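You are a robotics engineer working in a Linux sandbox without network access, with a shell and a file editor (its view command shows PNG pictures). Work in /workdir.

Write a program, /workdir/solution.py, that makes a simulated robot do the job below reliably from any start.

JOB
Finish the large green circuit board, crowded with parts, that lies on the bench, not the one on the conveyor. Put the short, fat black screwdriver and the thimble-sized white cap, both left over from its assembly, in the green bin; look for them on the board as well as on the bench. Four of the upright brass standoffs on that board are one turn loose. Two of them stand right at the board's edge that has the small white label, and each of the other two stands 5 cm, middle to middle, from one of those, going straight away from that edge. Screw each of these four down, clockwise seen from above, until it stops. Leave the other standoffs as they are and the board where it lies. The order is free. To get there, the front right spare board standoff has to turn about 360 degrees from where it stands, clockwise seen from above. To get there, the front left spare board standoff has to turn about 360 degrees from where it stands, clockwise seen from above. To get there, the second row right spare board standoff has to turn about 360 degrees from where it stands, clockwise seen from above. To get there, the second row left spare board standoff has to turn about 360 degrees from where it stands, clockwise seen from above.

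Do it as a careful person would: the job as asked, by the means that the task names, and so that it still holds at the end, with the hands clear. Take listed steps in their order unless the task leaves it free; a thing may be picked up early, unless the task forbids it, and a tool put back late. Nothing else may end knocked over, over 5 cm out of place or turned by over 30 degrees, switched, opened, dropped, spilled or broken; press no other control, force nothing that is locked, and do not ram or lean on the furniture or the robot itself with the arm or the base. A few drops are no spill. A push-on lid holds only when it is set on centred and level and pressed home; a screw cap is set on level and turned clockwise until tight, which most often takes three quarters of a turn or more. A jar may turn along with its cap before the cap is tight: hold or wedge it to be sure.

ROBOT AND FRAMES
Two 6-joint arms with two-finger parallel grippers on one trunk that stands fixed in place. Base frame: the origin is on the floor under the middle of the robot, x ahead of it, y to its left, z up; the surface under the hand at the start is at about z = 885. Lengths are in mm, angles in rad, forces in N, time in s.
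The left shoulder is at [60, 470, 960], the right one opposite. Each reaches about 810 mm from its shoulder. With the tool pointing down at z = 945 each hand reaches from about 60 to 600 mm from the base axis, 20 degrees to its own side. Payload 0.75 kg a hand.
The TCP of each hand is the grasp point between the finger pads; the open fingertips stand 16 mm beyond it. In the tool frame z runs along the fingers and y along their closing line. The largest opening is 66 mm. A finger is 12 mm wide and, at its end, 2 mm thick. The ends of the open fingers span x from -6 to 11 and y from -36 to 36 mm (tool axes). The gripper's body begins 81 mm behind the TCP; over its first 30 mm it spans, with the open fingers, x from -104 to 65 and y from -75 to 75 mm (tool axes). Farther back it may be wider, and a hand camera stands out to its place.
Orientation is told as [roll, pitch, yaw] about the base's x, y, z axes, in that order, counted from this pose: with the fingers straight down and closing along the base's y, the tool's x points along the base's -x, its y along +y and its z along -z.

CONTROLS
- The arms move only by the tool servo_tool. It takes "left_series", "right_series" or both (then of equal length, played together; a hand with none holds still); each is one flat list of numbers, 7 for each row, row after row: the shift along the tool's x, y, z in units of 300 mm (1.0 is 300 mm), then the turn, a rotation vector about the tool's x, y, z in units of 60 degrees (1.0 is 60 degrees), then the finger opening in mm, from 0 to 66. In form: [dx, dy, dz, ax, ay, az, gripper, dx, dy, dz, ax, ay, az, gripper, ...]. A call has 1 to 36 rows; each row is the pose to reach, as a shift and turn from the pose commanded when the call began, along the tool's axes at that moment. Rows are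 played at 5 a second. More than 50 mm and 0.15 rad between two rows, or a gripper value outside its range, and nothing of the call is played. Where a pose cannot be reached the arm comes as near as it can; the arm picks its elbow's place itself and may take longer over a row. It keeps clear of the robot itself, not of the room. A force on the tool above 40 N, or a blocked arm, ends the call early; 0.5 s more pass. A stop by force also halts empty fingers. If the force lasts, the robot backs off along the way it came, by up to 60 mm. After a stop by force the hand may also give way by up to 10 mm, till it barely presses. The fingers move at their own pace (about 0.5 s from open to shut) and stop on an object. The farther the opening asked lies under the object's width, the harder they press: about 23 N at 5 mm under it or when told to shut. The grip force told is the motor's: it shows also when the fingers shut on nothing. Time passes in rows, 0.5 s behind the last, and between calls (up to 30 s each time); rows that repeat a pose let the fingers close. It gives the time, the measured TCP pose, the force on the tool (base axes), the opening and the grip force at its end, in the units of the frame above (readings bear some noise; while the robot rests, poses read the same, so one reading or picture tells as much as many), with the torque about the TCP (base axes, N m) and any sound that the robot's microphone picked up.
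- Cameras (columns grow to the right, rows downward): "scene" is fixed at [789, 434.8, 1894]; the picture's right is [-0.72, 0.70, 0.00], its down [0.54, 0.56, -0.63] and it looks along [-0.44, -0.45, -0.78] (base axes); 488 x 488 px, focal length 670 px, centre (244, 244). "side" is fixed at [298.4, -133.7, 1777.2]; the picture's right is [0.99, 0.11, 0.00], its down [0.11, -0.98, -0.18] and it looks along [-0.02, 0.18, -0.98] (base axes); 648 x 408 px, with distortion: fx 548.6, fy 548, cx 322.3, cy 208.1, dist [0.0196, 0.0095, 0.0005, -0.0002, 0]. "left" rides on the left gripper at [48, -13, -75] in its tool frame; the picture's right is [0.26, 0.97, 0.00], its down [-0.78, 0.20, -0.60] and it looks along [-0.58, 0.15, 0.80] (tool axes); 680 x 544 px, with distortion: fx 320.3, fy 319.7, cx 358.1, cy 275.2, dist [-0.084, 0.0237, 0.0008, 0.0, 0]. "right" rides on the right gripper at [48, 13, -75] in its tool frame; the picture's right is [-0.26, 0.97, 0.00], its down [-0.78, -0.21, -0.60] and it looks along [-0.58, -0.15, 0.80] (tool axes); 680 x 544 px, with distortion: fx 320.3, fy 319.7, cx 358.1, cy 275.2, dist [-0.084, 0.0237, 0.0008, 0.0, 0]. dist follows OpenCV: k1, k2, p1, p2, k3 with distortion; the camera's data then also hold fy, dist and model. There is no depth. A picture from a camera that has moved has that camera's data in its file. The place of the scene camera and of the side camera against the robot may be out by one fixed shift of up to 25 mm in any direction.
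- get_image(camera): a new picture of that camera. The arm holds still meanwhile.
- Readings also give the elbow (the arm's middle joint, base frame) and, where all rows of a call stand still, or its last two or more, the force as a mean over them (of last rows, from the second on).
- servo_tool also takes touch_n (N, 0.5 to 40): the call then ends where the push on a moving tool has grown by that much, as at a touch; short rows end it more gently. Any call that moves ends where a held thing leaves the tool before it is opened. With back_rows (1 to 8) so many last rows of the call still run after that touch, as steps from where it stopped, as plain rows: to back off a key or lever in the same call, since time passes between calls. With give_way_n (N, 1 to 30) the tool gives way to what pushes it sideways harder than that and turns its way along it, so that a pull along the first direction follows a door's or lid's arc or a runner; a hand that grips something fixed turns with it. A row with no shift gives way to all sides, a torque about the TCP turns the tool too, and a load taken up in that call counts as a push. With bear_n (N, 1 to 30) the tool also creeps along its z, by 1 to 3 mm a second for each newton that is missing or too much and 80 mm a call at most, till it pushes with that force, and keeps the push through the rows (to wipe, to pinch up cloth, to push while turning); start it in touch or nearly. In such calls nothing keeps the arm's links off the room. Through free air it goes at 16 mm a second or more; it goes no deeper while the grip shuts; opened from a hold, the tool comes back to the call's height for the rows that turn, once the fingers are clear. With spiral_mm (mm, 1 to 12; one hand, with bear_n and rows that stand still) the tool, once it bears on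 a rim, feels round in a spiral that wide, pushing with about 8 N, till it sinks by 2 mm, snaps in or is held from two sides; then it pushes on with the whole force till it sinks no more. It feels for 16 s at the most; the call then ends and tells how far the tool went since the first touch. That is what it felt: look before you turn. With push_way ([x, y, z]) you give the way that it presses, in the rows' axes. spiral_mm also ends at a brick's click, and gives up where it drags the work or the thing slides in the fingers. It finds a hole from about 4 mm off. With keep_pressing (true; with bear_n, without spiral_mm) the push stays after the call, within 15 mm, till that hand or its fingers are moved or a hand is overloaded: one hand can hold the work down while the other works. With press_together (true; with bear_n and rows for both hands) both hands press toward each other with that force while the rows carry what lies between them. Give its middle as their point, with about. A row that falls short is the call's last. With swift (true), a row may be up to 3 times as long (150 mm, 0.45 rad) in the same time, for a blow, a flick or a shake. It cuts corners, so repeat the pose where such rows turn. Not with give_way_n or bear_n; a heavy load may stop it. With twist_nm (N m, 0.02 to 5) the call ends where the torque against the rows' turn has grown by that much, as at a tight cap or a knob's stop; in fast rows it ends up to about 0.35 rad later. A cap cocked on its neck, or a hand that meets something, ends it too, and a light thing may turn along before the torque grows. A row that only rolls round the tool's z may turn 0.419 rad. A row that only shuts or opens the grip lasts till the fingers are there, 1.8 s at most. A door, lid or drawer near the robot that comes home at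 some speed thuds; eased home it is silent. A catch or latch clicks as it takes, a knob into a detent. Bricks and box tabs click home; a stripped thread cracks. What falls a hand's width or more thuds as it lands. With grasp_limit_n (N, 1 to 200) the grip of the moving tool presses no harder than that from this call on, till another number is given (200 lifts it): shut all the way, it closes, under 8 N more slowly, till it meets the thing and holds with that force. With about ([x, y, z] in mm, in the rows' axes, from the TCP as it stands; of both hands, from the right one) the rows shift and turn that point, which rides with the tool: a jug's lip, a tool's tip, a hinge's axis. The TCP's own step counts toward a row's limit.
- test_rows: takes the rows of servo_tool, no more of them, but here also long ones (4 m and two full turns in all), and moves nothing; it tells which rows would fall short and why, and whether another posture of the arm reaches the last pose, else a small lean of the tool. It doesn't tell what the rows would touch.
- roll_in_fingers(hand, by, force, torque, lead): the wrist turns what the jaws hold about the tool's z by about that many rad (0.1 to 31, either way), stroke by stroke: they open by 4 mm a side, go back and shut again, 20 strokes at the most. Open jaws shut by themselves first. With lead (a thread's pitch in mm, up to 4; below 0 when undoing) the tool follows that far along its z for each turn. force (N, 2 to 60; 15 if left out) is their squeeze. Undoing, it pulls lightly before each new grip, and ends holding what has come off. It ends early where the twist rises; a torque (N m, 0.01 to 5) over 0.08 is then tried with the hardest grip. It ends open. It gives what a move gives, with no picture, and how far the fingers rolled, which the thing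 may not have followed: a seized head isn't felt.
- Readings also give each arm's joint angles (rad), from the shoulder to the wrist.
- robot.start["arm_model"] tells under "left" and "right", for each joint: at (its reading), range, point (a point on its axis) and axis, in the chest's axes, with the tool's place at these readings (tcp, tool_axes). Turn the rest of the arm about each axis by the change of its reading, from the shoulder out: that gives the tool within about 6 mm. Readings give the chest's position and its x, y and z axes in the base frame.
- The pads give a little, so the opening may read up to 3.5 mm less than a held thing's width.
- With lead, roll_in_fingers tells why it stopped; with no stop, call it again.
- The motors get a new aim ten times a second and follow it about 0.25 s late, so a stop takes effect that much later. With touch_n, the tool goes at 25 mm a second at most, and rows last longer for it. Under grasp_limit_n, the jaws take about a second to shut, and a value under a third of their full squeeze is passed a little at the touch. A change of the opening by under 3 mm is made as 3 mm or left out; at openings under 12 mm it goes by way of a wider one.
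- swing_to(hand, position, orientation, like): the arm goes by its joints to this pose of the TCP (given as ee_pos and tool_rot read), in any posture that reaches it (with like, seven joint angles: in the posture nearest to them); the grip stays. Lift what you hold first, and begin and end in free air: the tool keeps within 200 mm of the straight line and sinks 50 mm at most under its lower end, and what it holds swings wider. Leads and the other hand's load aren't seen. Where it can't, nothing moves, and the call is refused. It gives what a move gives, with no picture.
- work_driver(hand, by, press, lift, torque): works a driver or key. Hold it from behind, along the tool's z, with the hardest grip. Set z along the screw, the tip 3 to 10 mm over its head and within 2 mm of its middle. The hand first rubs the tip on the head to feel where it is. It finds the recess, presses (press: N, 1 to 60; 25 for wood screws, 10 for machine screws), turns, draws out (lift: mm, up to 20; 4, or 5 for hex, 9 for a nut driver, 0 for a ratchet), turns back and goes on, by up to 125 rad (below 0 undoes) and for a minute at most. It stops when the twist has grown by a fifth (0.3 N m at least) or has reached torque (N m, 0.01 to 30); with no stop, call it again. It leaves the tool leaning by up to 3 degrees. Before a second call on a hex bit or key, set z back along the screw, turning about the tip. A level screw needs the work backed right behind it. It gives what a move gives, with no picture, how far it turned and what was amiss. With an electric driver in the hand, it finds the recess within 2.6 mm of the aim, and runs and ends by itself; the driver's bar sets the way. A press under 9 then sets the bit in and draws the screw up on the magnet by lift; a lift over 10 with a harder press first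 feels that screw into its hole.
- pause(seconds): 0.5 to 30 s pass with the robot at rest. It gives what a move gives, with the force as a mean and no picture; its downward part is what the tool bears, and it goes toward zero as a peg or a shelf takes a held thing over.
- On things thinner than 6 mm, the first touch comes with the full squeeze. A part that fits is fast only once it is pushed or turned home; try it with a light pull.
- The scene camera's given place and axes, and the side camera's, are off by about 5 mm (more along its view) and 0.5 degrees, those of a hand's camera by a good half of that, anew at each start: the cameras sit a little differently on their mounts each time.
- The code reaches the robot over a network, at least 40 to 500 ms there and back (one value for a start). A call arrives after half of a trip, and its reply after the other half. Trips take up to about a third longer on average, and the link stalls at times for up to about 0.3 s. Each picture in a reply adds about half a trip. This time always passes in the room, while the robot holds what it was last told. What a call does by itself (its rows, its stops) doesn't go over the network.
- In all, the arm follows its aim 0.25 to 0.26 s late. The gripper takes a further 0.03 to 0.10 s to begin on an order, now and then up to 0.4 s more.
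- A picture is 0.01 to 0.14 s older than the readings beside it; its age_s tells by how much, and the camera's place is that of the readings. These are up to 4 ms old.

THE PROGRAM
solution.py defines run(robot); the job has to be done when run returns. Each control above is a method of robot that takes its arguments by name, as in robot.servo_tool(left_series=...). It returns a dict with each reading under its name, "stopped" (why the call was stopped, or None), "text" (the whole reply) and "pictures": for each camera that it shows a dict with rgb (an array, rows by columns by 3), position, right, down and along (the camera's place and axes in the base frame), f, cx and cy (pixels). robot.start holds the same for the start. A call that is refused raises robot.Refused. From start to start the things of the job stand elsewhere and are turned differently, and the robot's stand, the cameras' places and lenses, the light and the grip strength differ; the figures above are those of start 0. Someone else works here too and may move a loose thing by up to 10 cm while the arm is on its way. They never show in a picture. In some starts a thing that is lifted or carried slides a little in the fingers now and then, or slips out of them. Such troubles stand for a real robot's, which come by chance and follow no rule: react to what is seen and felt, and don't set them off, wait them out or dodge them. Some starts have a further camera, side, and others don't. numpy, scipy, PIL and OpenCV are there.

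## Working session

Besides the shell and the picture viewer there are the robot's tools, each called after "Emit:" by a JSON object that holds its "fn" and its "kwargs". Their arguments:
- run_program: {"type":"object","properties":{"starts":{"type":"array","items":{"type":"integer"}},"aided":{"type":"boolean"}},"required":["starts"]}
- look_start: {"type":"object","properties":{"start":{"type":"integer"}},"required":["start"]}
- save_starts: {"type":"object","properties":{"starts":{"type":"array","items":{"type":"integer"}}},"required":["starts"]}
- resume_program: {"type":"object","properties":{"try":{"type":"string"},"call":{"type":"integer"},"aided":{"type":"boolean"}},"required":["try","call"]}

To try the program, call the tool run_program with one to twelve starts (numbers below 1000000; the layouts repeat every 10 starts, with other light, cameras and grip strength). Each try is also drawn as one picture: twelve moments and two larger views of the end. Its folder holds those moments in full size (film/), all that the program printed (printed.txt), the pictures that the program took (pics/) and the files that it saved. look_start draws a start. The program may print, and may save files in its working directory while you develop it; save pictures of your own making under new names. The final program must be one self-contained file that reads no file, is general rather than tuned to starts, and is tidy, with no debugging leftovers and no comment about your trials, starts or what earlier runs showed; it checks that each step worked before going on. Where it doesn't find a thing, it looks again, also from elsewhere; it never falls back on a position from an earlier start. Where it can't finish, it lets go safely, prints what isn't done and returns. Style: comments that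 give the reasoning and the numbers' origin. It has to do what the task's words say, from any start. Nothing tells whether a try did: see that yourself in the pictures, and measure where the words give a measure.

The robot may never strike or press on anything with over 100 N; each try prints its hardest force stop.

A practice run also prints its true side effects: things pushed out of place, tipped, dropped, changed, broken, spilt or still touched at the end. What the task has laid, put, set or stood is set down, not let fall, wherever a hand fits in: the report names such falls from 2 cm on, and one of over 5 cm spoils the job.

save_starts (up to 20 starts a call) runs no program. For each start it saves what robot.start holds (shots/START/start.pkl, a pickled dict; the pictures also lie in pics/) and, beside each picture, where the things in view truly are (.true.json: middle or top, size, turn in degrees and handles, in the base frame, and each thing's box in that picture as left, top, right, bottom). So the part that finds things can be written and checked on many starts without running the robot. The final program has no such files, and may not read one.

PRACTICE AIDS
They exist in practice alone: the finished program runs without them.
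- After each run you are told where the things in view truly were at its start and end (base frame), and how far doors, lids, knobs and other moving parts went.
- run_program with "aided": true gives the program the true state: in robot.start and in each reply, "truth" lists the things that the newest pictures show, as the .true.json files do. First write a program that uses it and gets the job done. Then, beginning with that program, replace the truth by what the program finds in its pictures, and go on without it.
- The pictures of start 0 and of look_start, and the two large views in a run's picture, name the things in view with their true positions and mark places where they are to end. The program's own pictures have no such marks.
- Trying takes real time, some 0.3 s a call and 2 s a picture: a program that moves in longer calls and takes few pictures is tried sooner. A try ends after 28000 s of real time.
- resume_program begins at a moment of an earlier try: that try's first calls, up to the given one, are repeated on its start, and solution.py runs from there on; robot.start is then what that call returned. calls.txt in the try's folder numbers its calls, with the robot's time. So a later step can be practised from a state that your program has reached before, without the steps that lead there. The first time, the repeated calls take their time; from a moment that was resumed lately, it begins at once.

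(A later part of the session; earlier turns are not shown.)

```bash
cd /workdir && cat src/c_arm.py
```

```text
JOINTS = [0, 1, 3, 4, 5, 6]
WRIST = 200.0
CALIBRATION_SPREAD = np.r_[0.1, 0.015, 0.02, 0.06, 0.04, 0.06, 50, 50, 5, 4, 4, 5, 0.005, 0.005, 0.005]


def attitude(yaw, pitch=0.0, bank=0.0):
    return turn(UP * yaw) @ turn([bank, 0, 0]) @ turn([0, -pitch, 0]) @ DOWN


def finger_outline(width):
    points, ahead = [], []
    for side in (-1, 1):
        near = np.array([8.3, side * (width / 2 + 0.15), TIP])
        far = near - [10.0, 0, 0]
        for start, way, steps, sense in (
                (near, np.array([-1.0, 0, 0]), np.linspace(1.5, 8.5, 8), 1),
                (far, np.array([-0.15, 0, -1]), np.linspace(2, 7, 4), 1),
                (near + [0, side * 1.5, 0], np.array([0.2, side * 0.43, -1]), np.linspace(2, 18, 10), -1)):
            points += [start + t * way for t in steps]
            ahead += [start + (t + 0.01 * sense * side) * way for t in steps]
    return np.array(points), np.array(ahead)


class Arm:
    def __init__(self, robot, side):
        self.robot, self.side, self.state = robot, side, robot.start
        model = robot.start["arm_model"][side]
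        chest, origin = np.array(robot.start["chest axes"]).T, np.array(robot.start["chest position"])
        self.q0 = np.array(model["at"])[JOINTS]
        self.limits = np.array(model["range"])[JOINTS]
        self.pivots = np.array(model["point"])[JOINTS] @ chest.T + origin
        self.axes = np.array(model["axis"])[JOINTS] @ chest.T
        self.axes /= norm(self.axes)[:, None]
        self.p0 = chest @ model["tcp"] + origin
        self.R0 = Rotation.from_matrix(chest @ np.array(model["tool_axes"]).T).as_matrix()
        self.start_view = View(robot.start["pictures"][side])
        self.mount_R = self.R0.T @ self.start_view.R
        self.mount_c = self.R0.T @ (self.start_view.c - self.p0)
        self.outward = np.sign(self.pivots[1, 1])
        self.q, self.aim, self.grip = self.q0.copy(), self.q0.copy(), OPEN
        self.errors = np.zeros(15)
        self.prior, self.spread = np.zeros(15), CALIBRATION_SPREAD.copy()
        self.sightings, self.hidden, self.parked = [], None, False
        self.extra_lag = np.zeros((2, 6))

    # ---- kinematics

    def chain(self, q):
        R, t, axes, pivots = np.eye(3), np.zeros(3), [], []
        for axis, pivot, angle in zip(self.axes, self.pivots, q - self.q0):
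            axes.append(R @ axis)
            pivots.append(R @ pivot + t)
            step = turn(axis * angle)
            R, t = R @ step, t + R @ (pivot - step @ pivot)
        p = R @ self.p0 + t
        return p, R @ self.R0, np.vstack([np.cross(axes, p - pivots).T, np.transpose(axes)])

    def unchain(self, p, R, q):
        weight = np.r_[[1 / 300] * 3, [1.0] * 3]
        for _ in range(40):
            p1, R1, jacobian = self.chain(q)
            error = np.r_[p - p1, turn_vector(R @ R1.T)] * weight
            if norm(error) < 1e-5:
                return q
            jacobian = jacobian * weight[:, None]
            step = np.linalg.solve(jacobian.T @ jacobian + 1e-4 * np.eye(6), jacobian.T @ error)
            q = q + step * min(1.0, 0.5 / max(np.abs(step).max(), 1e-9))
        return None

    def pose(self, q=None):
        p, R, _ = self.chain((self.q if q is None else q) + self.errors[:6])
        return p + self.errors[6:9], R

    def shoulder(self):
        return self.pivots[1] + self.errors[6:9]

    def stretch(self, p, R):
        return norm(p - WRIST * R[..., 2] - self.shoulder())

    def joints_for(self, p, R, seed=None):
        if seed is None:
            out = p[:2] - self.shoulder()[:2]
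            seed = np.array([-self.outward * np.arctan2(out[1], out[0]), 0.3, 1.2, 0, 1.6, 0])
            seed[5] = turn_vector(self.pose(seed)[1].T @ R)[2] * np.sign(self.axes[5] @ self.R0[:, 2])
        q = self.unchain(p - self.errors[6:9], R, seed + self.errors[:6])
        if q is None:
            return None
        q = q - self.errors[:6]
        inside = np.all((q > self.limits[:, 0] + 0.05) & (q < self.limits[:, 1] - 0.05))
        return q if inside else None

    def softness(self, q):
        p, R = self.pose(q)
        radius = norm((p - WRIST * R[:, 2] - self.shoulder())[:2])
        sag = np.array([0, -0.049 * radius, -7.0, 0, 0, 0])
        friction = np.array([2.7, 4 + 0.033 * radius, 7.5, 2.6, 3.8, 2.8])
        backward, forward = self.extra_lag
        return sag / 1000 + (forward + backward) / 2, np.maximum(friction / 1000 + (forward - backward) / 2, 0.001)

    # ---- motion

    def reading(self, name):
        return np.array(self.state[f"{self.side}_{name}"])

    def call(self, control, **arguments):
        try:
            self.state = getattr(self.robot, control)(**arguments)
        except self.robot.Refused as refusal:
            raise Trouble(f"the robot refused a move of the {self.side} arm: {refusal}") from refusal
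        R = Rotation.from_euler("xyz", self.reading("tool_rot")).as_matrix() @ DOWN
        q = self.reading("joint angles")[JOINTS]
        exact = self.unchain(self.reading("ee_pos"), R, q)
        self.q = q if exact is None else exact
        return self.state["stopped"]

    def command(self, aims, **options):
        p0, R0, _ = self.chain(self.aim)
        rows = []
        for aim in aims:
            p, R, _ = self.chain(aim)
            rows += [*(R0.T @ (p - p0) / 300), *(turn_vector(R0.T @ R) / (np.pi / 3)), self.grip]
        stopped = self.call("servo_tool", **{f"{self.side}_series": [float(x) for x in rows]}, **options)
        sag, friction = self.softness(self.q)
        self.aim = self.q + np.clip(0, sag - friction, sag + friction) if stopped else aims[-1]
        return stopped

    def follow(self, path):
        sag, friction = self.softness(self.q)
        lead, start, aims = np.clip((self.aim - self.q - sag) / friction, -1.6, 1.6), self.q, []
        held = start
        for q in path:
            moving, way = np.abs(q - held) > 0.001, np.sign(q - held)
            lead = np.where(moving & (way * lead < 0.6), way, lead)
            held = np.where(moving, q, held)
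            sag, friction = self.softness(q)
            aims.append(q + sag + lead * friction)
        stopped = self.command(aims + aims[-1:])
        if not stopped:
            way = np.sign(lead) * (held != start)
            surplus = self.aim - self.q - sag - way * friction
            self.extra_lag = np.clip(self.extra_lag + 0.5 * surplus * [way < 0, way > 0], -0.015, 0.015)
        return stopped

    def move(self, p, R=None, step=25.0):
        start, start_R = self.pose()
        p, R = np.asarray(p, float), start_R if R is None else R
        goal = self.joints_for(p, R)
        if goal is None:
            raise Trouble(f"the {self.side} hand cannot reach {np.round(p)}")
        swing = max(norm(turn_vector(start_R.T @ R)), abs(goal[5] - self.q[5]))
        count = int(np.ceil(max(norm(p - start) / step, swing / 0.08, 1)))
        path = []
        for s in np.arange(1, count + 1) / count:
            q = self.q + s * (goal - self.q)
            straight = self.joints_for(start + s * (p - start), self.pose(q)[1], q)
            path.append(q if straight is None else straight)
        self.parked = False
        for first in range(0, count, 34):
            stopped = self.follow(path[first:first + 34])
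            if stopped:
                self.relax()
                raise Trouble(f"the {self.side} arm was {stopped}")

    def relax(self):
        self.command([self.q + self.softness(self.q)[0]])

    def ease_down(self, p, R, tolerance=1.2):
        for height in (12.0, 4.0):
            if self.pose()[0][2] > p[2] + height + 2:
                self.move(p + height * UP, R, step=8.0)
        for _ in range(4):
            self.move(p, R, step=4.0)
            if norm(self.pose()[0] - p) < tolerance:
                break
        self.relax()
        return self.pose()[0] - p

    def fingers(self, width, force=200.0):
        self.grip = float(width)
        self.command([self.aim] * 2, grasp_limit_n=force)
        return self.opening()

    def opening(self):
        return float(self.reading("grip_width"))

    def roll(self, angle):
        count = int(np.ceil(abs(angle) / 0.14))
        way = np.eye(6)[5] * np.sign(self.axes[5] @ self.R0[:, 2])
        stopped = self.command([self.aim + way * angle * (i + 1) / count for i in range(count)])
        if stopped:
            self.relax()
        return stopped

    def rest_place(self):
        return self.pivots[1] + [200, -130 * self.outward, 130]

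    def wake(self):
        p = self.rest_place()
        self.call("swing_to", hand=self.side, position=p.tolist(), orientation=[0.0, 0.0, 0.0])
        self.aim, self.parked = self.unchain(p, DOWN, self.q), True

    def within_reach(self, p, R):
        wrist = p - WRIST * R[:, 2] - self.shoulder()
        allowed = np.sqrt(max(REACH ** 2 - wrist[2] ** 2, 0.0))
        return p - wrist * [1, 1, 0] * max(0.0, 1 - allowed / norm(wrist[:2]))

    def rise(self, z):
        p, R = self.pose()
        if p[2] < z - 3:
            self.move(self.within_reach(np.append(p[:2], z), R), R, step=12.0)

    def travel(self, p, R):
        here, here_R = self.pose()
        near = norm((p - here)[:2]) < 15 and norm(turn_vector(here_R.T @ R)) < 0.3
        if not near:
            self.rise(BENCH + 90)
            if p[2] < BENCH + 87:
                self.move(self.within_reach(np.append(p[:2], BENCH + 90), R), R)
        self.move(p, R)

    def park(self):
        if not self.parked:
            self.travel(self.rest_place(), DOWN)
            self.parked = True

    # ---- the hand's camera

    def place_camera(self, view):
        p, R = self.pose(view.q)
        view.c = p + R @ (self.mount_c + self.errors[9:12])
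        view.R = R @ turn(self.errors[12:]) @ self.mount_R

    def look(self):
        view = View(self.robot.get_image(camera=self.side)["pictures"][self.side])
        R = view.R @ self.mount_R.T
        q = self.unchain(view.c - R @ self.mount_c, R, self.q)
        view.q = self.q = self.q if q is None else q
        view.arm = self
        self.place_camera(view)
        return view

    def vantage(self, point, distance, roll, lean, back):
        out = point[:2] - self.shoulder()[:2]
        bearing = np.arctan2(out[1], out[0])
        for lean in np.arange(lean, 1.05, 0.05):
            R = attitude(bearing, lean) @ turn([0, 0, -roll])
            p = point - R @ [-back, 0, distance]
            if self.stretch(p, R) < REACH - 25 and self.joints_for(p, R) is not None:
                return p, R
        raise Trouble(f"the {self.side} hand cannot look at {np.round(point)}")

    def calibrate(self):
        def misfit(errors):
            self.errors = errors
            parts = [(errors - self.prior) / self.spread]
            for view, points, pixels in self.sightings:
                self.place_camera(view)
                parts.append((view.project(points) - pixels).ravel() / 0.7)
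            return np.concatenate(parts)

        misfit(least_squares(misfit, self.errors, x_scale=self.spread, loss="cauchy", f_scale=2.5).x)
        return [norm(view.project(points) - pixels) for view, points, pixels in self.sightings]

    def find_fingers(self, views):
        grey = cv2.GaussianBlur(np.max([view.image.mean(2) for view in views], 0), (0, 0), 0.7)
        view = copy.copy(views[0])
        view.R, view.c = self.mount_R, self.mount_c
        points, ahead = finger_outline(self.opening())
        along = view.project(ahead) - view.project(points)
        outward = along[:, ::-1] * [-1, 1] / norm(along)[:, None]
        shift = np.zeros(3)
        for reach, step, gap in ((13.0, 1.0, 3.0), (1.5, 0.15, 1.2)):
            t = np.arange(-reach, reach + step / 2, step)
            shifts = shift + np.array(list(itertools.product(t, t, t)))
            pixels = view.project(points - shifts[:, None])
            outer, inner = (np.minimum(sample(grey, pixels + s * gap * outward), 1.0) for s in (1, -1))
            contrast = (outer - inner).mean(1)
            shift = shifts[contrast.argmax()]
        if contrast.max() > 0.25:
            self.prior[9:12], self.spread[9:12] = shift, [0.3, 0.3, 0.5]
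            self.errors[9:12] = shift
        dark = cv2.morphologyEx((grey < 0.45).astype(np.uint8), cv2.MORPH_OPEN, np.ones((5, 5)))
        _, labels, stats, _ = cv2.connectedComponentsWithStats(dark)
        self.hidden = cv2.dilate(dark * (stats[labels, cv2.CC_STAT_AREA] > 5000), np.ones((7, 7))) > 0
```

```bash
cd /workdir && cat src/d_things.py src/e_plan.py
```

```text
BIN_FLOOR_HALF = np.array([72.0, 44.0])
BIN_FLOOR, BIN_RIM = BENCH + 3.0, BENCH + 44.0
BIN_BODY = [(-76, 47, 0), (75, 47, 0), (-80, 49, 30), (-23, 49, 44), (76, 49, 44)]
BIN_FLANGE = (-23, 81.5, -52.3, 52.3, 44, 41)
BIN_WALLS = [(-81, -73, -49, 49, 30), (72, 82, -53, 53, 44), (-81, -50, -49, -44, 37), (-81, -50, 44, 49, 37),
             (-50, 82, -53, -44, 44), (-50, 82, 44, 53, 44)]
BLACK_PARTS = [(-4, 24, -83, -53, 32), (-4, 23, 40, 98, 32), (57, 69, -8, 13, 18), (57, 69, -88, -67, 18)]
BOARD_PARTS = ([(-128, 128, -114, 114, 5), (-128, -60, -114, 114, 28), (105, 128, -114, 114, 25), (70, 78, -114, 114, 20)]
               + BLACK_PARTS + [(u - 4, u + 4, v - 4, v + 4, 33) for u, v in STANDOFFS])
HANDLE = [(-19.5, 10.0), (-17, 15.0), (-11, 17.8), (-1, 18.0), (8, 16.8), (18, 13.2), (22, 12.8), (25, 13.5), (28, 13.0),
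          (28, 3.0), (73, 3.0)]
HANDLE_AXIS = 16.5


def corners(u0, u1, v0, v1, top, bottom=0.0):
    return np.array(list(itertools.product((u0, u1), (v0, v1), (BENCH + bottom, BENCH + top))))


def circle(radius):
    return radius * np.array([heading(angle) for angle in np.arange(16) * np.pi / 8])


def disc(radius):
    size = 2 * int(round(radius)) + 1
    return cv2.getStructuringElement(cv2.MORPH_ELLIPSE, (size, size))


class Patch:
    def __init__(self, view, centre, half, step, z):
        self.view, self.step = view, step
        self.points = grid(centre, half, step, z)
        pixels = view.project(self.points)
        self.colour = sample(view.image, pixels)
        self.high, self.low = self.colour.max(2), self.colour.min(2)
        self.grey = (self.high - self.low < 0.06 + 0.14 * self.high) | (self.low > 0.85)
        self.white = np.where(self.grey, self.high, self.low)
        steep = norm(self.points[..., :2] - view.c[:2]) < 1.8 * (view.c[2] - z)
        self.seen = steep & (sample(np.float32(~view.arm.hidden), pixels) > 0.9)

    def covered(self, solids):
        eye, origin = self.view.c, self.points[0, 0]
        canvas = np.zeros(self.points.shape[:2], np.uint8)
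        for solid in solids:
            cast = eye + (solid - eye) * (origin[2] - eye[2]) / (solid[:, 2:] - eye[2])
            cells = np.int32(np.round(16 * (cast - origin)[:, 1::-1] / self.step))
            cv2.fillConvexPoly(canvas, cv2.convexHull(cells), 1, shift=4)
        return canvas

    def around(self, image, inner, outer):
        kernel = np.float32(disc(outer / self.step))
        hole = disc(inner / self.step) if inner else np.zeros((1, 1))
        kernel -= np.pad(hole, (len(kernel) - len(hole)) // 2)
        return cv2.filter2D(np.float32(image), -1, kernel / kernel.sum())

    def peaks(self, score, least, apart, count):
        score = score + 1e-7 * np.arange(len(score))[:, None] + 1e-9 * np.arange(len(score))
        cells = np.argwhere((score >= cv2.dilate(score, disc(apart / self.step))) & (score > least))
        cells = sorted(map(tuple, cells), key=lambda cell: -score[cell])
        return [self.points[cell] for cell in cells[:count]]


def wide_patch(view, step, z):
    return Patch(view, view.on_plane([[view.K[0, 2], 170]], z)[0], min(1.2 * (view.c[2] - z), 330), step, z)


def best_of(places, least=-np.inf):
    return max((place for place in places if place and place.score > least), key=lambda place: place.score, default=None)


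def fit_outline(view, evidence, solids, guess, z, size, band, stages):
    for step, reach, yaws in stages:
        patch, frame = Patch(view, guess.xy, size + reach, step, z), Patch(view, guess.xy, size, step, z)
        signs, fits = np.float32(evidence(patch)), []
        shifts = grid([0, 0], reach, step, 0)
        for yaw in guess.yaw + np.radians(yaws):
            shape = frame.covered(map(Place(guess.xy, yaw).world, solids))
            inner, outer = shape - cv2.erode(shape, disc(band / step)), cv2.dilate(shape, disc(band / step)) - shape
            kernel = np.float32(inner / inner.sum() - outer / outer.sum()) / 2
            score = cv2.matchTemplate(signs, kernel, cv2.TM_CCORR) - 2e-4 * norm(shifts)
            cell = np.unravel_index(score.argmax(), score.shape)
            fits.append(Place(guess.xy + shifts[cell][:2], yaw, score[cell]))
        guess = best_of(fits)
    return guess


def spot_bin(view, scene):
    def evidence(patch):
        red, green, blue = np.moveaxis(cv2.blur(patch.colour, (3, 3)), 2, 0)
        is_green = green > 1.2 * np.maximum(red, blue) + 0.03
        board = patch.covered([scene.board.world(corners(-132, 132, -118, 118, 25))]) > 0
        return np.where(is_green, 1.0, np.where(patch.high < 0.45, 0.0, -1.0)) * (patch.seen & ~board)

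    patch = wide_patch(view, 4.0, BIN_RIM)
    solids = [[(u, side * v, BENCH + z) for u, v, z in BIN_BODY for side in (-1, 1)], corners(*BIN_FLANGE)]
    stages = [(3.0, 75, np.arange(0, 360, 6)), (2.0, 12, np.r_[-6:7:2, 174:187:2]), (1.0, 4, [-2, -1, 0, 1, 2, 180])]
    found = best_of(fit_outline(view, evidence, solids, Place(point), BIN_RIM, 150, 6, stages)
                    for point in patch.peaks(patch.around(evidence(patch) > 0, 0, 60), 0.15, 90, 2))
    if scene.bin is not None:
        unmoved = fit_outline(view, evidence, solids, scene.bin, BIN_RIM, 150, 6, [(1.0, 5, [-2, -1, 0, 1, 2])])
        if found is None or unmoved.score > 0.8 * found.score:
            found = unmoved
    return best_of([found], 0.1)


def spot_screwdriver(view, scene):
    def evidence(patch, gleam=0.0):
        fixed = patch.covered([scene.board.world(corners(*box)) for box in BLACK_PARTS]) > 0
        light = cv2.morphologyEx(patch.high, cv2.MORPH_OPEN, disc(gleam / patch.step))
        return np.where(patch.grey & (light < 0.52), 1.0 * ~fixed, -1.0) * patch.seen

    def fit(point):
        stages = [(1.0, 16, np.arange(0, 360, 8)), (0.5, 2, np.arange(-6, 7, 2))]
        whole = fit_outline(view, lambda patch: evidence(patch, 2.5), solids, Place(point), z, 84, 4, stages)
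        handle = fit_outline(view, evidence, solids[:-1], whole, z, 50, 4, [(0.5, 2, [0])])
        return Place(handle.xy, handle.yaw, (handle.score + whole.score) / 2)

    z = BENCH + 1.5 + HANDLE_AXIS
    rings = [circle(radius)[:, ::-1] + [u, 0, z] for u, radius in HANDLE]
    solids = [np.vstack(pair) for pair in zip(rings, rings[1:])]
    patch = wide_patch(view, 2.0, z)
    signs = evidence(patch)
    blobs = patch.around(signs, 0, 14) - patch.around(signs > 0, 32, 40)
    return best_of(map(fit, patch.peaks(blobs * scene.reachable(patch.points), 0.3, 25, 3)), 0.35)


def match_cap(view, point, floor):
    patch, frame = (Patch(view, point, half, 0.5, floor + 18) for half in (24, 20))
    base = np.append(point[:2], floor)

    def drum(radius, low, high):
        return frame.covered([np.vstack([base + circle(radius) + height * UP for height in (low, high)])])

    shape, top = drum(9, 0, 11) | drum(4.7, 11, 18), np.median(frame.white[drum(3, 18, 18) > 0])
    near, core = cv2.dilate(shape, disc(6)), np.float32(cv2.erode(shape, disc(2)))
    ground = min(np.median(frame.white[near == 0]) / top, 0.95)
    model = ground * (1 - 0.4 * cv2.GaussianBlur(np.float32(drum(9, 0, 0)), (0, 0), 6))
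    side, shoulder = 0.3 + 0.3 * ground, 0.65 + 0.18 * ground
    for radius, low, high, shade in ((9, 0, 11, side), (9, 11, 11, shoulder), (4.7, 11, 18, 0.62), (4.7, 18, 18, 1.0)):
        model[drum(radius, low, high) > 0] = shade
    model = cv2.GaussianBlur(model, (0, 0), 1.5)
    likeness = np.nan_to_num(cv2.matchTemplate(patch.white, model, cv2.TM_CCOEFF_NORMED, mask=near), posinf=0.0)
    misfit = cv2.matchTemplate(patch.white * patch.grey / top, model, cv2.TM_SQDIFF, mask=core) / core.sum()
    score = likeness - 10 * misfit
    cell = np.unravel_index(score.argmax(), score.shape)
    return Place(grid(point, 4, 0.5, 0)[cell], 0.0, score[cell])


def spot_cap(view, scene):
    patch = wide_patch(view, 1.0, BENCH + 19)
    pale = patch.grey & (patch.white > 0.4) & patch.seen
    top = np.maximum(patch.around(patch.white, 0, 3), 0.1)
    ring = patch.around(patch.white * pale, 5, 8) / np.maximum(patch.around(pale, 5, 8), 0.01)
    contrast = (1 - ring / top) * (patch.around(pale, 0, 7) > 0.8) * (top > 0.7) * scene.reachable(patch.points)
    return best_of((match_cap(view, point, scene.floor(point)) for point in patch.peaks(contrast, 0.07, 6, 30)), 0.6)


class Thing:
    def __init__(self, name, balls, hold, bite, width, opening, force, spot):
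        self.name, self.balls, self.hold, self.bite = name, np.array(balls, float), np.array(hold, float), bite
        self.width, self.opening, self.force, self.spot = width, opening, force, spot
        self.round = len(balls) == 1

    def boxes(self):
        return [(u - radius, u + radius, -radius, radius, z + radius + 3) for u, _, z, radius in self.balls]


CAP = Thing("cap", [(0, 0, 9, 9)], (0, 0, 7.0), 3.5, (7.0, 20.5), 34.0, 10.0, spot_cap)
SCREWDRIVER = Thing("screwdriver", [(-5, 0, 16.5, 16.5), (5, 0, 16.5, 16), (16, 0, 16.5, 12)] + [(u, 0, 16.5, 3) for u in range(34, 71, 9)],
                    (3, 0, 16.5), 5.0, (22.0, 39.0), 44.0, 200.0, spot_screwdriver)


def hand_points(width):
    points = [[x, side * y, TIP - back]
              for back in (0, 6, 12, 20, 30, 42, 60)
              for x in (-1.7 - 0.15 * back, 3.3, 8.3 + 0.2 * back)
              for y in (width / 2, width / 2 + 1.5 + 0.43 * back) for side in (-1, 1)]
    points += [[x, y, -81] for x in np.linspace(-104, 65, 8) for y in np.linspace(-75, 75, 7)]
    points += [[x, y, -70] for x in (35, 62) for y in (-30, 0, 30)]
    return np.array(points)


def boxes_at(place, boxes):
    return [[*place.world([(u0 + u1) / 2, (v0 + v1) / 2, 0])[:2], place.yaw, (u1 - u0) / 2, (v1 - v0) / 2, BENCH + top]
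            for u0, u1, v0, v1, top in boxes]


def clearance(points, boxes):
    x, y, yaw, half_u, half_v, top = np.transpose(boxes)
    offset = ((points[:, :1] - x) + 1j * (points[:, 1:2] - y)) * np.exp(-1j * yaw)
    beyond = np.stack([np.abs(offset.real) - half_u, np.abs(offset.imag) - half_v, points[:, 2:] - top], -1)
    return (norm(np.maximum(beyond, 0)) + np.minimum(beyond.max(-1), 0)).min()


PITCHES = np.radians(np.arange(0, 41, 4))
BANKS = np.radians([0, -7, 7, -14, 14])


class Grip:
    def __init__(self, thing, place, floor, p, R):
        self.thing, self.source = thing, (p, R)
        self.pad = (place.world(thing.hold) + floor * UP - p) @ R * [1, 0, 1]
        self.body = (place.world(thing.balls[:, :3]) - place.world(thing.hold)) @ R + self.pad
        self.axis, self.up = heading(place.yaw) @ R, UP @ R

    def tilt(self, R):
        if self.thing.round:
            return np.arccos(np.clip((R @ self.up)[..., 2], -1, 1))
        return np.abs(np.arcsin((R @ self.axis)[..., 2]))


def attitudes(yaws, banks=BANKS):
    angles = np.array(list(itertools.product(yaws, banks, PITCHES)))
    return angles, Rotation.from_euler("ZXY", angles * [1, 1, -1]).as_matrix() @ DOWN


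def choose(arm, costs, positions, turns, points, boxes, room):
    costs = costs + 0.015 * np.maximum(arm.stretch(positions, turns) - (REACH - 25), 0)
    best = None
    for i in np.argsort(costs):
        if best and costs[i] >= best[0]:
            break
        p, R = positions[i], turns[i]
        if arm.stretch(p, R) > REACH - 5:
            continue
        lift = arm.within_reach(p + 50 * UP, R) - p
        gap = min(clearance(points @ R.T + p + share * lift, boxes) for share in (0, 0.3, 0.6))
        cost = costs[i] + 0.05 * max(0.0, room - gap)
        if gap > -3 and not (best and cost >= best[0]):
            q = arm.joints_for(p, R)
            if q is not None and abs(q[5]) < 2.8:
                best = cost, p, R
    return best


def plan_grasp(arm, thing, place, floor, boxes, room=10.0):
    yaws = np.radians(np.arange(0, 360, 15)) if thing.round else [place.yaw, place.yaw + np.pi]
    angles, turns = attitudes(yaws, BANKS[:1] if thing.round else BANKS)
    hold = place.world(thing.hold) + floor * UP
    positions = hold - turns @ [3.3, 0.0, TIP - thing.bite]
    tips = hand_points(thing.opening)[:12]
    positions[:, 2] += np.maximum(floor + 1.5 - (positions[:, 2] + (turns[:, 2] @ tips.T).min(1)), 0)
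    out = hold - arm.shoulder()
    costs = angles[:, 2] + 2 * np.abs(angles[:, 1]) + 0.1 * (1 - np.cos(angles[:, 0] - np.arctan2(out[1], out[0])))
    return choose(arm, costs, positions, turns, hand_points(thing.opening), boxes, room)


def plan_release(arm, grip, spot, yaws, floor, boxes, middle=False):
    thing = grip.thing
    angles, turns = attitudes(yaws, BANKS[:1] if thing.round else BANKS)
    anchor = (grip.body[0] + grip.body[-1]) / 2 if middle else grip.pad
    positions = np.append(spot[:2], 0) - turns @ anchor
    lowest = np.minimum((turns[:, 2] @ grip.body.T - thing.balls[:, 3]).min(1),
                        (turns[:, 2] @ hand_points(thing.opening)[:12].T).min(1))
    positions[:, 2] = floor + 1.0 - lowest
    tilt = grip.tilt(turns)
    costs = 0.5 * angles[:, 2] + 2 * np.abs(angles[:, 1]) + tilt + 10 * (tilt > 0.4)
    return choose(arm, costs, positions, turns, np.vstack([hand_points(thing.opening), grip.body]), boxes, 12.0)
```

```bash
cd /workdir && cat src/f_job.py; cat dev/hook.py
```

```text
LOOSE = {"front right": (0, 90), "second row right": (2, 90), "front left": (1, 75), "second row left": (3, -100)}
STROKE = np.radians(60)
HOLD = np.array([1.2, 0.0, 11.0])
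CARRY = BIN_RIM + 12.0


class Job:
    def __init__(self, robot):
        self.left, self.right = self.arms = Arm(robot, "left"), Arm(robot, "right")
        self.board = self.bin = None
        self.places, self.views, self.strokes = {}, [], dict.fromkeys(LOOSE, 0)
        self.retry, self.undone = 0, []

    # ---- looking

    def nearest(self, point):
        return min(self.arms, key=lambda arm: norm(point[:2] - arm.shoulder()[:2]))

    def other(self, arm):
        return self.left if arm is self.right else self.right

    def look(self, arm):
        return arm.look()

    def look_at(self, arm, point, distance, roll=0.0, lean=0.0, back=0.0):
        self.other(arm).park()
        roll += 0.25 * self.retry * (-1) ** self.retry
        arm.travel(*arm.vantage(np.append(point[:2], BENCH + 20), distance, roll, lean, back))
        if arm.grip != OPEN:
            arm.fingers(OPEN)
        self.views.append(self.look(arm))
        return self.views[-1]

    def sweep(self, arms):
        for roll, distance in ((0.0, 230), (0.9, 170)):
            for arm in arms:
                for x, y in ((330, 220), (330, 60), (470, 80), (470, 250), (360, 400)):
                    yield self.look_at(arm, np.array([x, y * arm.outward]), distance, roll * arm.outward)

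    def find_board(self):
        starts = [arm.start_view for arm in self.arms if self.board is None]
        for view in itertools.chain(starts, self.sweep(self.arms)):
            match = recognise_board(view)
            if match:
                self.board = match[0]
                return
        raise Trouble("the circuit board was not found")

    def calibrate(self, arm):
        views, side, arm.sightings = [], arm.outward, []
        stations = [((-40, 0), 170, 0.0, 0.2), ((-50, 0), 140, 1.0, 0.1), ((-60, -30), 110, -0.7, 0.0),
                    ((-40, 200), 190, 0.6, 0.0), ((0, 20), 120, 0.3, 0.6),
                    ((-70, 40), 200, -0.4, 0.0), ((0, 60), 200, 1.3, 0.3), ((-90, 0), 130, 0.4, 0.3)]
        for (u, v), distance, roll, lean in stations:
            view = self.look_at(arm, self.board.world([u, v * side, 0]), distance, roll * side, lean)
            views.append(view)
            tops = standoff_tops(self.board)
            if arm.sightings:
                which, pixels = pair_up(view, tops, find_rings(view, self.board.xy, 160), 6.0)
            else:
                _, which, pixels = recognise_board(view) or (None, [], None)
            if len(which):
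                arm.sightings.append((view, tops[which], pixels))
                arm.calibrate()
            if len(views) < 5 or not arm.sightings:
                continue
            arm.find_fingers(views)
            arm.sightings = [(view, points[miss < 2.5], pixels[miss < 2.5])
                             for (view, points, pixels), miss in zip(arm.sightings, arm.calibrate())]
            counts = [len(miss) for miss in arm.calibrate()]
            if sum(count >= 3 for count in counts) >= 3 and sum(counts) >= 15:
                for view in self.views:
                    view.arm.place_camera(view)
                return
        raise Trouble(f"the {arm.side} hand's camera could not be calibrated on the board")

    def survey(self):
        for arm in self.arms:
            arm.wake()
        self.find_board()
        for arm in self.arms:
            self.calibrate(arm)

    # ---- standoffs

    def sight_standoff(self, arm, index):
        view = self.look(arm)
        self.board, top = follow_board(view, self.board, index) or (self.board, None)
        return view, top

    def straddle(self, arm, index, yaw):
        top = standoff_tops(self.board)[index]
        out = top - arm.shoulder()
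        R = attitude(self.board.yaw + yaw)
        while arm.stretch(top - R @ HOLD, R) > REACH - 12 and R[2, 2] < -0.9:
            R = turn(0.01 * np.cross(out, UP) / norm(out[:2])) @ R
        for _ in range(60):
            if arm.joints_for(top, R) is None:
                R = R @ turn([0, 0, 0.05])
        arm.travel(top - 45 * R[:, 2], R)
        arm.fingers(14.0)
        arm.ease_down(top - 27 * R[:, 2], R)
        _, top = self.sight_standoff(arm, index)
        if top is None:
            arm.rise(BENCH + 90)
            self.survey()
            raise Trouble("the standoff was not where it should be")
        arm.ease_down(top - R @ HOLD, R)
        _, closer = self.sight_standoff(arm, index)
        return (top if closer is None else closer) - R @ HOLD, R

    def stroke(self, arm, goal, R, angle):
        off = arm.pose()[0] - goal
        if norm(off[:2]) > 1.3 or not -1.5 < off[2] < 2.0:
            arm.ease_down(goal, R, 1.0)
        held = 5.0 < arm.fingers(0.0, 15.0) < 9.0 and not arm.roll(angle) and 5.0 < arm.opening() < 9.0
        arm.fingers(14.0)
        if not held:
            raise Trouble("the standoff was not held through the stroke")
        arm.roll(turn_vector(arm.pose(arm.aim)[1].T @ R)[2])

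    def screw_down(self, name):
        def stripes():
            view, top = self.sight_standoff(arm, index)
            return facet_stripes(view, goal + R @ HOLD if top is None else top)

        index, yaw = LOOSE[name]
        arm = self.nearest(standoff_tops(self.board)[index])
        self.other(arm).park()
        goal, R = self.straddle(arm, index, np.radians(yaw) + STROKE / 2)
        while self.strokes[name] < 7:
            self.stroke(arm, goal, R, STROKE)
            self.strokes[name] += 1
        after = stripes()
        for _ in range(5):
            self.stroke(arm, goal, R, STROKE / 2)
            before, after = after, stripes()
            if stripes_alike(before, after) > 0.87:
                break
        else:
            self.undone.append(f"the {name} standoff was turned well past one turn, but its stop could not be seen")
        arm.rise(STANDOFF_TOP + 45)

    # ---- loose things

    def floor(self, point):
        point = np.append(point[:2], 0)
        if self.in_bin(point):
            return BIN_FLOOR
        return BENCH + (2.0 if np.all(np.abs(self.board.local(point)[:2]) < BOARD_HALF) else 0.0)

    def reachable(self, points):
        return np.min([norm(points[..., :2] - arm.shoulder()[:2]) for arm in self.arms], 0) < 740

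    def in_bin(self, points):
        return self.bin is not None and bool(np.all(np.abs(self.bin.local(points)[..., :2]) < BIN_FLOOR_HALF + 3))

    def obstacles(self, but):
        boxes = boxes_at(self.board, BOARD_PARTS) + boxes_at(self.bin, BIN_WALLS)
        for thing, place in self.places.items():
            if thing is not but:
                boxes += boxes_at(place, thing.boxes())
        return boxes

    def search(self, spot, last, distance, sure):
        def look(xy, distance, roll=0.0):
            arm = self.nearest(xy)
            return spot(self.look_at(arm, xy, distance, roll * arm.outward, back=0.35 * (distance - 100)), self)

        def leads():
            if last is not None:
                yield last
                yield look(last.xy, 230, 0.5)
            seen = [found for found in (spot(view, self) for view in self.views[-16:]) if found]
            yield from sorted(seen, key=lambda found: -found.score)
            for view in self.sweep(self.arms[::-1]):
                yield spot(view, self)

        tried = []
        for lead in leads():
            while lead:
                visits = sum(norm(lead.xy - xy) < 25 for xy in tried)
                if visits > 1:
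                    break
                tried.append(lead.xy)
                lead = look(lead.xy, distance, 0.8 * visits)
                if lead and lead.score > sure and norm(lead.xy - tried[-1]) < 40:
                    return lead
        return None

    def find_bin(self):
        found = self.search(spot_bin, self.bin, 210, 0.45)
        if found is None:
            raise Trouble("the green bin was not found")
        self.bin = found

    def find(self, thing):
        place = self.search(thing.spot, self.places.get(thing), 120, 0.42)
        if place is None:
            raise Trouble(f"the {thing.name} was not found")
        self.places[thing] = place
        return place

    def grasp_for(self, arm, thing):
        place = self.places[thing]
        return plan_grasp(arm, thing, place, self.floor(place.xy), self.obstacles(thing))

    def holds(self, arm, thing):
        return thing.width[0] < arm.opening() < thing.width[1]

    def pick(self, arm, thing):
        self.other(arm).park()
        for _ in range(4):
            plan = self.grasp_for(arm, thing)
            if plan is None:
                raise Trouble(f"the {thing.name} is out of the {arm.side} hand's reach")
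            _, p, R = plan
            arm.travel(arm.within_reach(p + 75 * UP, R), R)
            if arm.grip != OPEN:
                arm.fingers(OPEN)
            arm.move(arm.within_reach(p + 55 * UP, R), R)
            expected, place = self.places[thing], thing.spot(self.look(arm), self)
            if place is None:
                raise Trouble(f"the {thing.name} is no longer where it was")
            self.places[thing] = place
            if norm(place.xy - expected.xy) < 8 and (thing.round or np.cos(place.yaw - expected.yaw) > 0.95):
                break
        else:
            raise Trouble(f"the {thing.name} does not keep its place")
        _, p, R = self.grasp_for(arm, thing) or plan
        arm.fingers(thing.opening)
        arm.move(arm.within_reach(p + 36 * UP, R), R)
        arm.ease_down(p, R)
        arm.fingers(0.0, thing.force)
        if not self.holds(arm, thing):
            raise Trouble(f"the fingers missed the {thing.name}")
        return Grip(thing, place, self.floor(place.xy), *arm.pose())

    def carry(self, arm, grip, p, R):
        z = CARRY - min(-TIP, *((grip.body @ way[2] - grip.thing.balls[:, 3]).min() for way in (R, arm.pose()[1])))
        arm.rise(z)
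        arm.move(arm.within_reach(np.append(p[:2], z), R), R, step=15.0)
        if not self.holds(arm, grip.thing):
            raise Trouble(f"the {grip.thing.name} slipped out of the fingers")

    def set_down(self, arm, grip, p, R):
        axis = R @ grip.axis
        self.places[grip.thing] = Place(p + R @ grip.pad, np.arctan2(axis[1], axis[0]))
        arm.ease_down(p, R, 2.0)
        arm.fingers(min(arm.opening() + 10, OPEN))
        arm.rise(BIN_RIM + 35)

    def bin_spot(self, arm, grip):
        thing, boxes, plans = grip.thing, self.obstacles(grip.thing), []
        for u, v in itertools.product((-50, -25, 25, 50), (-20, 0, 20)) if thing.round else ((-12, 0), (12, 0)):
            yaws = self.bin.yaw + np.arange(0, 2 * np.pi, np.pi / 6 if thing.round else np.pi)
            plans.append(plan_release(arm, grip, self.bin.world([u, v, 0]), yaws, BIN_FLOOR, boxes, middle=True))
        return min(filter(None, plans), key=lambda plan: plan[0], default=None)

    def free_bench(self, points):
        free = np.zeros(points.shape[:2], bool)
        for view in self.views:
            colour = sample(view.image, view.project(points))
            free |= (colour.min(2) > 0.6) & (colour.min(2) > 0.82 * colour.max(2))
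        return free

    def relay_spot(self, giver, taker, grip):
        thing, boxes = grip.thing, self.obstacles(grip.thing)
        step, points = 4.0, grid([400, 0], 300, 4.0, BENCH)
        room = step * cv2.distanceTransform(self.free_bench(points).astype(np.uint8), cv2.DIST_L2, 3)
        options = []
        for spot in points[::3, ::3][room[::3, ::3] > 28]:
            far = [norm((spot - arm.shoulder())[:2]) for arm in (giver, taker)]
            if far[0] < 705 and far[1] < 650:
                options.append((max(far[0] - 540, 0) + max(far[1] - 540, 0), spot))
        best = None
        for _, spot in sorted(options, key=lambda option: option[0])[:80]:
            out = spot - giver.shoulder()
            for yaw in np.arctan2(out[1], out[0]) + np.radians([0, -25, 25, -50, 50]):
                plan = plan_release(giver, grip, spot, [yaw], BENCH, boxes)
                if plan is None or (best and plan[0] >= best[0]):
                    continue
                cost, p, R = plan
                axis = R @ grip.axis
                place = Place(spot, np.arctan2(axis[1], axis[0]))
                cells = np.round((place.world(thing.balls[:, :3])[:, :2] - points[0, 0, :2]) / step).astype(int)
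                margin = (room[tuple(np.clip(cells, 0, len(room) - 1).T)] - thing.balls[:, 3]).min()
                take = plan_grasp(taker, thing, place, BENCH, boxes, 25.0) if margin > 8 else None
                if take:
                    cost += take[0] + 0.02 * max(25 - margin, 0)
                    if best is None or cost < best[0]:
                        best = cost, p, R
        return best

    def bring(self, arm, taker, grip):
        plan = self.bin_spot(arm, grip) if arm is taker else None
        to_bin = plan is not None
        plan = plan or self.relay_spot(arm, taker, grip)
        if plan is None:
            raise Trouble(f"there is no room to set the {grip.thing.name} down")
        self.carry(arm, grip, *plan[1:])
        if to_bin:
            seen = spot_bin(self.look(arm), self)
            if seen is None or norm(seen.xy - self.bin.xy) > 9:
                raise Trouble("the bin is no longer where it was")
        self.set_down(arm, grip, *plan[1:])

    def stow(self, thing):
        for trips in itertools.count():
            self.find_bin()
            if self.in_bin(self.find(thing).world(thing.balls[:, :3])):
                return
            if trips == 3:
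                raise Trouble(f"the {thing.name} does not come to lie in the bin")
            taker = self.nearest(self.bin.xy)
            arm = taker if self.grasp_for(taker, thing) else self.other(taker)
            grip = self.pick(arm, thing)
            try:
                self.bring(arm, taker, grip)
            except Trouble:
                if arm.grip == 0 and self.holds(arm, thing):
                    self.carry(arm, grip, *grip.source)
                    self.set_down(arm, grip, *grip.source)
                raise

    def let_go(self):
        for arm in self.arms:
            if arm.grip == 0:
                arm.fingers(min(arm.opening() + 10, OPEN))
            arm.rise(BIN_RIM + 35)

    def withdraw(self):
        for arm in self.arms:
            arm.park()

    def attempt(self, task, step, *arguments, tries=5):
        for self.retry in range(tries):
            try:
                if self.retry:
                    self.let_go()
                step(*arguments)
                return True
            except Trouble as trouble:
                reason = trouble
                self.noted(trouble)
        if task:
            self.undone.append(f"could not {task}: {reason}")
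        with contextlib.suppress(Trouble):
            self.let_go()
        return False

    def noted(self, trouble):
        print('   TROUBLE', trouble)


def run(robot):
    job = Job(robot)
    if job.attempt("begin the job", job.survey):
        for name in LOOSE:
            job.attempt(f"screw down the {name} standoff", job.screw_down, name)
        job.attempt(None, job.find, CAP, tries=1)
        for thing in (SCREWDRIVER, CAP):
            job.attempt(f"put the {thing.name} in the bin", job.stow, thing)
    job.attempt("take the hands clear", job.withdraw)
    print("\n".join(job.undone) or "All four standoffs are tight; the screwdriver and the cap are in the bin.")


# ---------------- dev hook: logs views, truth
import pickle, sys, time, traceback
np.set_printoptions(precision=1,suppress=True,linewidth=200)
LOG=[]; TRUE={}; JOB=[None]; USE_TRUTH=set()
def tm(rep): return {t['name'].replace(' spare board standoff',''):t for t in rep.get('truth',[]) if 'centre' in t}
class Spy:
    def __init__(s,r): s.r=r; s.start=r.start; s.Refused=r.Refused; s.n=0; TRUE.update(tm(r.start))
    def __getattr__(s,k):
        def f(**kw):
            rep=getattr(s.r,k)(**kw); s.n+=1
            if rep.get('stopped'): print('   STOP call',s.n,rep['stopped'][:110])
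            if k=='get_image': s.last=rep
            return rep
        return f
def to_world(t,job,truth):
    if 'spare circuit board' not in truth: return None
    b=truth['spare circuit board']; B=Place(b['centre'],np.radians(b['yaw']+90)); W=job.board
    yaw=np.radians(t.get('yaw',0))-B.yaw+W.yaw; p=W.world(B.local(t['centre']))
    if t['name']=='stubby screwdriver': p=p-26*heading(yaw)
    pl=Place(p,yaw,1); pl.z=p[2]; pl.tilt=t.get('tilt'); return pl
NAMES=dict(cap='white dust cap',screwdriver='stubby screwdriver',bin='green pass bin')
_look=Job.look
def look(self,arm):
    v=_look(self,arm); rep=arm.robot.last; now=tm(rep)
    for n in NAMES.values():
        if n in now and n in TRUE and norm(np.subtract(now[n]['centre'],TRUE[n]['centre']))>2.5: print('   moved',n[-6:],np.int32(now[n]['centre']),'by %.0f'%norm(np.subtract(now[n]['centre'],TRUE[n]['centre'])),'tilt',now[n].get('tilt'))
    TRUE.update(now); v.truth=dict(TRUE); v.now=now; v.pic=rep['pictures'][arm.side]; v.grip=arm.opening(); v.why=[f.name for f in traceback.extract_stack()[-5:-1]]; v.n=arm.robot.n
    v.board=self.board; v.bin=self.bin; JOB[0]=self; LOG.append(v); return v
Job.look=look
def wrap(kind,f):
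    def g(view,job,*a,**k):
        got=f(view,job,*a,**k); n=NAMES[kind]
        t=to_world(view.truth[n],job,view.truth) if n in view.truth else None
        if kind in USE_TRUTH: return t if n in view.now else None
        if t and got:
            d=got.xy-t.xy; a=0 if kind=='cap' else np.degrees(got.yaw-t.yaw); a=(a+180)%360-180
            if (norm(d)>6 or abs(a)>10) and view is LOG[-1] and got.score>.4: print('   ERR',kind,view.n,view.why[-2:],d,'%.0f'%a,'score %.2f'%got.score)
        elif view is LOG[-1] and not got and 'calibrate' not in view.why: print('   none',kind,view.n,view.why[-2:])
        return got
    return g
CAP.spot=wrap('cap',spot_cap); SCREWDRIVER.spot=wrap('screwdriver',spot_screwdriver); spot_bin=wrap('bin',spot_bin)
_cal=Job.calibrate
def cal(self,arm):
    _cal(self,arm); m=arm.calibrate(); print('cal',[len(x) for x in m],arm.errors[6:9],end='; ')
Job.calibrate=cal
ED=[]; ST=[]; CM=[]
_ed=Arm.ease_down
def ed(self,p,R,*a):
    n=self.robot.n; off=_ed(self,p,R,*a); who=traceback.extract_stack()[-2].name; ED.append((who,self.robot.n-n,off))
    if who in('pick','set_down') or norm(off)>2.0: print('   ease',who,self.side,self.robot.n,off,'pitch %.0f'%np.degrees(np.arccos(-R[2,2])))
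    return off
Arm.ease_down=ed
_sa=stripes_alike
def stripes_alike(a,b):
    r=_sa(a,b); ST.append('%.2f'%r); return r
_bs=Job.bin_spot
def bs(self,arm,grip):
    r=_bs(self,arm,grip); print('   bin_spot',r and ('%.2f'%r[0],self.bin.local(r[1])[:2],'pitch %.0f tilt %.0f'%(np.degrees(np.arccos(-r[2][2,2])),np.degrees(grip.tilt(r[2]))))); return r
Job.bin_spot=bs
_rs=Job.relay_spot
def rs(self,*a):
    r=_rs(self,*a); print('   relay',r and ('%.2f'%r[0],r[1])); return r
Job.relay_spot=rs
_cmd=Arm.command
def cmd(self,aims,**k):
    q=self.q; r=_cmd(self,aims,**k); CM.append((self.robot.n,self.side,traceback.extract_stack()[-2].name,q,aims,self.q,self.extra_lag.copy(),self.reading('wrist_force'),r)); return r
Arm.command=cmd
_sd=Job.screw_down
def sd(self,name):
    ST.clear()
    try: _sd(self,name)
    finally: print(name,TRUE.get(name,{}).get('now'),*ST,end='; ')
Job.screw_down=sd
_run=run
def run(robot):
    try: _run(Spy(robot))
    finally:
        job=JOB[0]; out=[]
        for v in LOG:
            v.arm.place_camera(v); T={}
            for k,n in NAMES.items():
                if n in v.truth and v.board is not None:
                    class J: board=v.board
                    t=to_world(v.truth[n],J,v.truth)
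                    if t: T[k]=(t.xy,t.yaw,t.z,t.tilt,n in v.now)
            out.append(dict(pic=v.pic,R=v.R,c=v.c,side=v.arm.side,q=v.q,pose=v.arm.pose(v.q),grip=v.grip,why=v.why,n=v.n,T=T,truth=v.truth,board=v.board and (v.board.xy,v.board.yaw),bin=v.bin and (v.bin.xy,v.bin.yaw)))
        pickle.dump(dict(cm=CM,ed=ED,views=out,hidden={a.side:a.hidden for a in job.arms}),open('log.pkl','wb')); print('cpu %.0f'%time.process_time())
```

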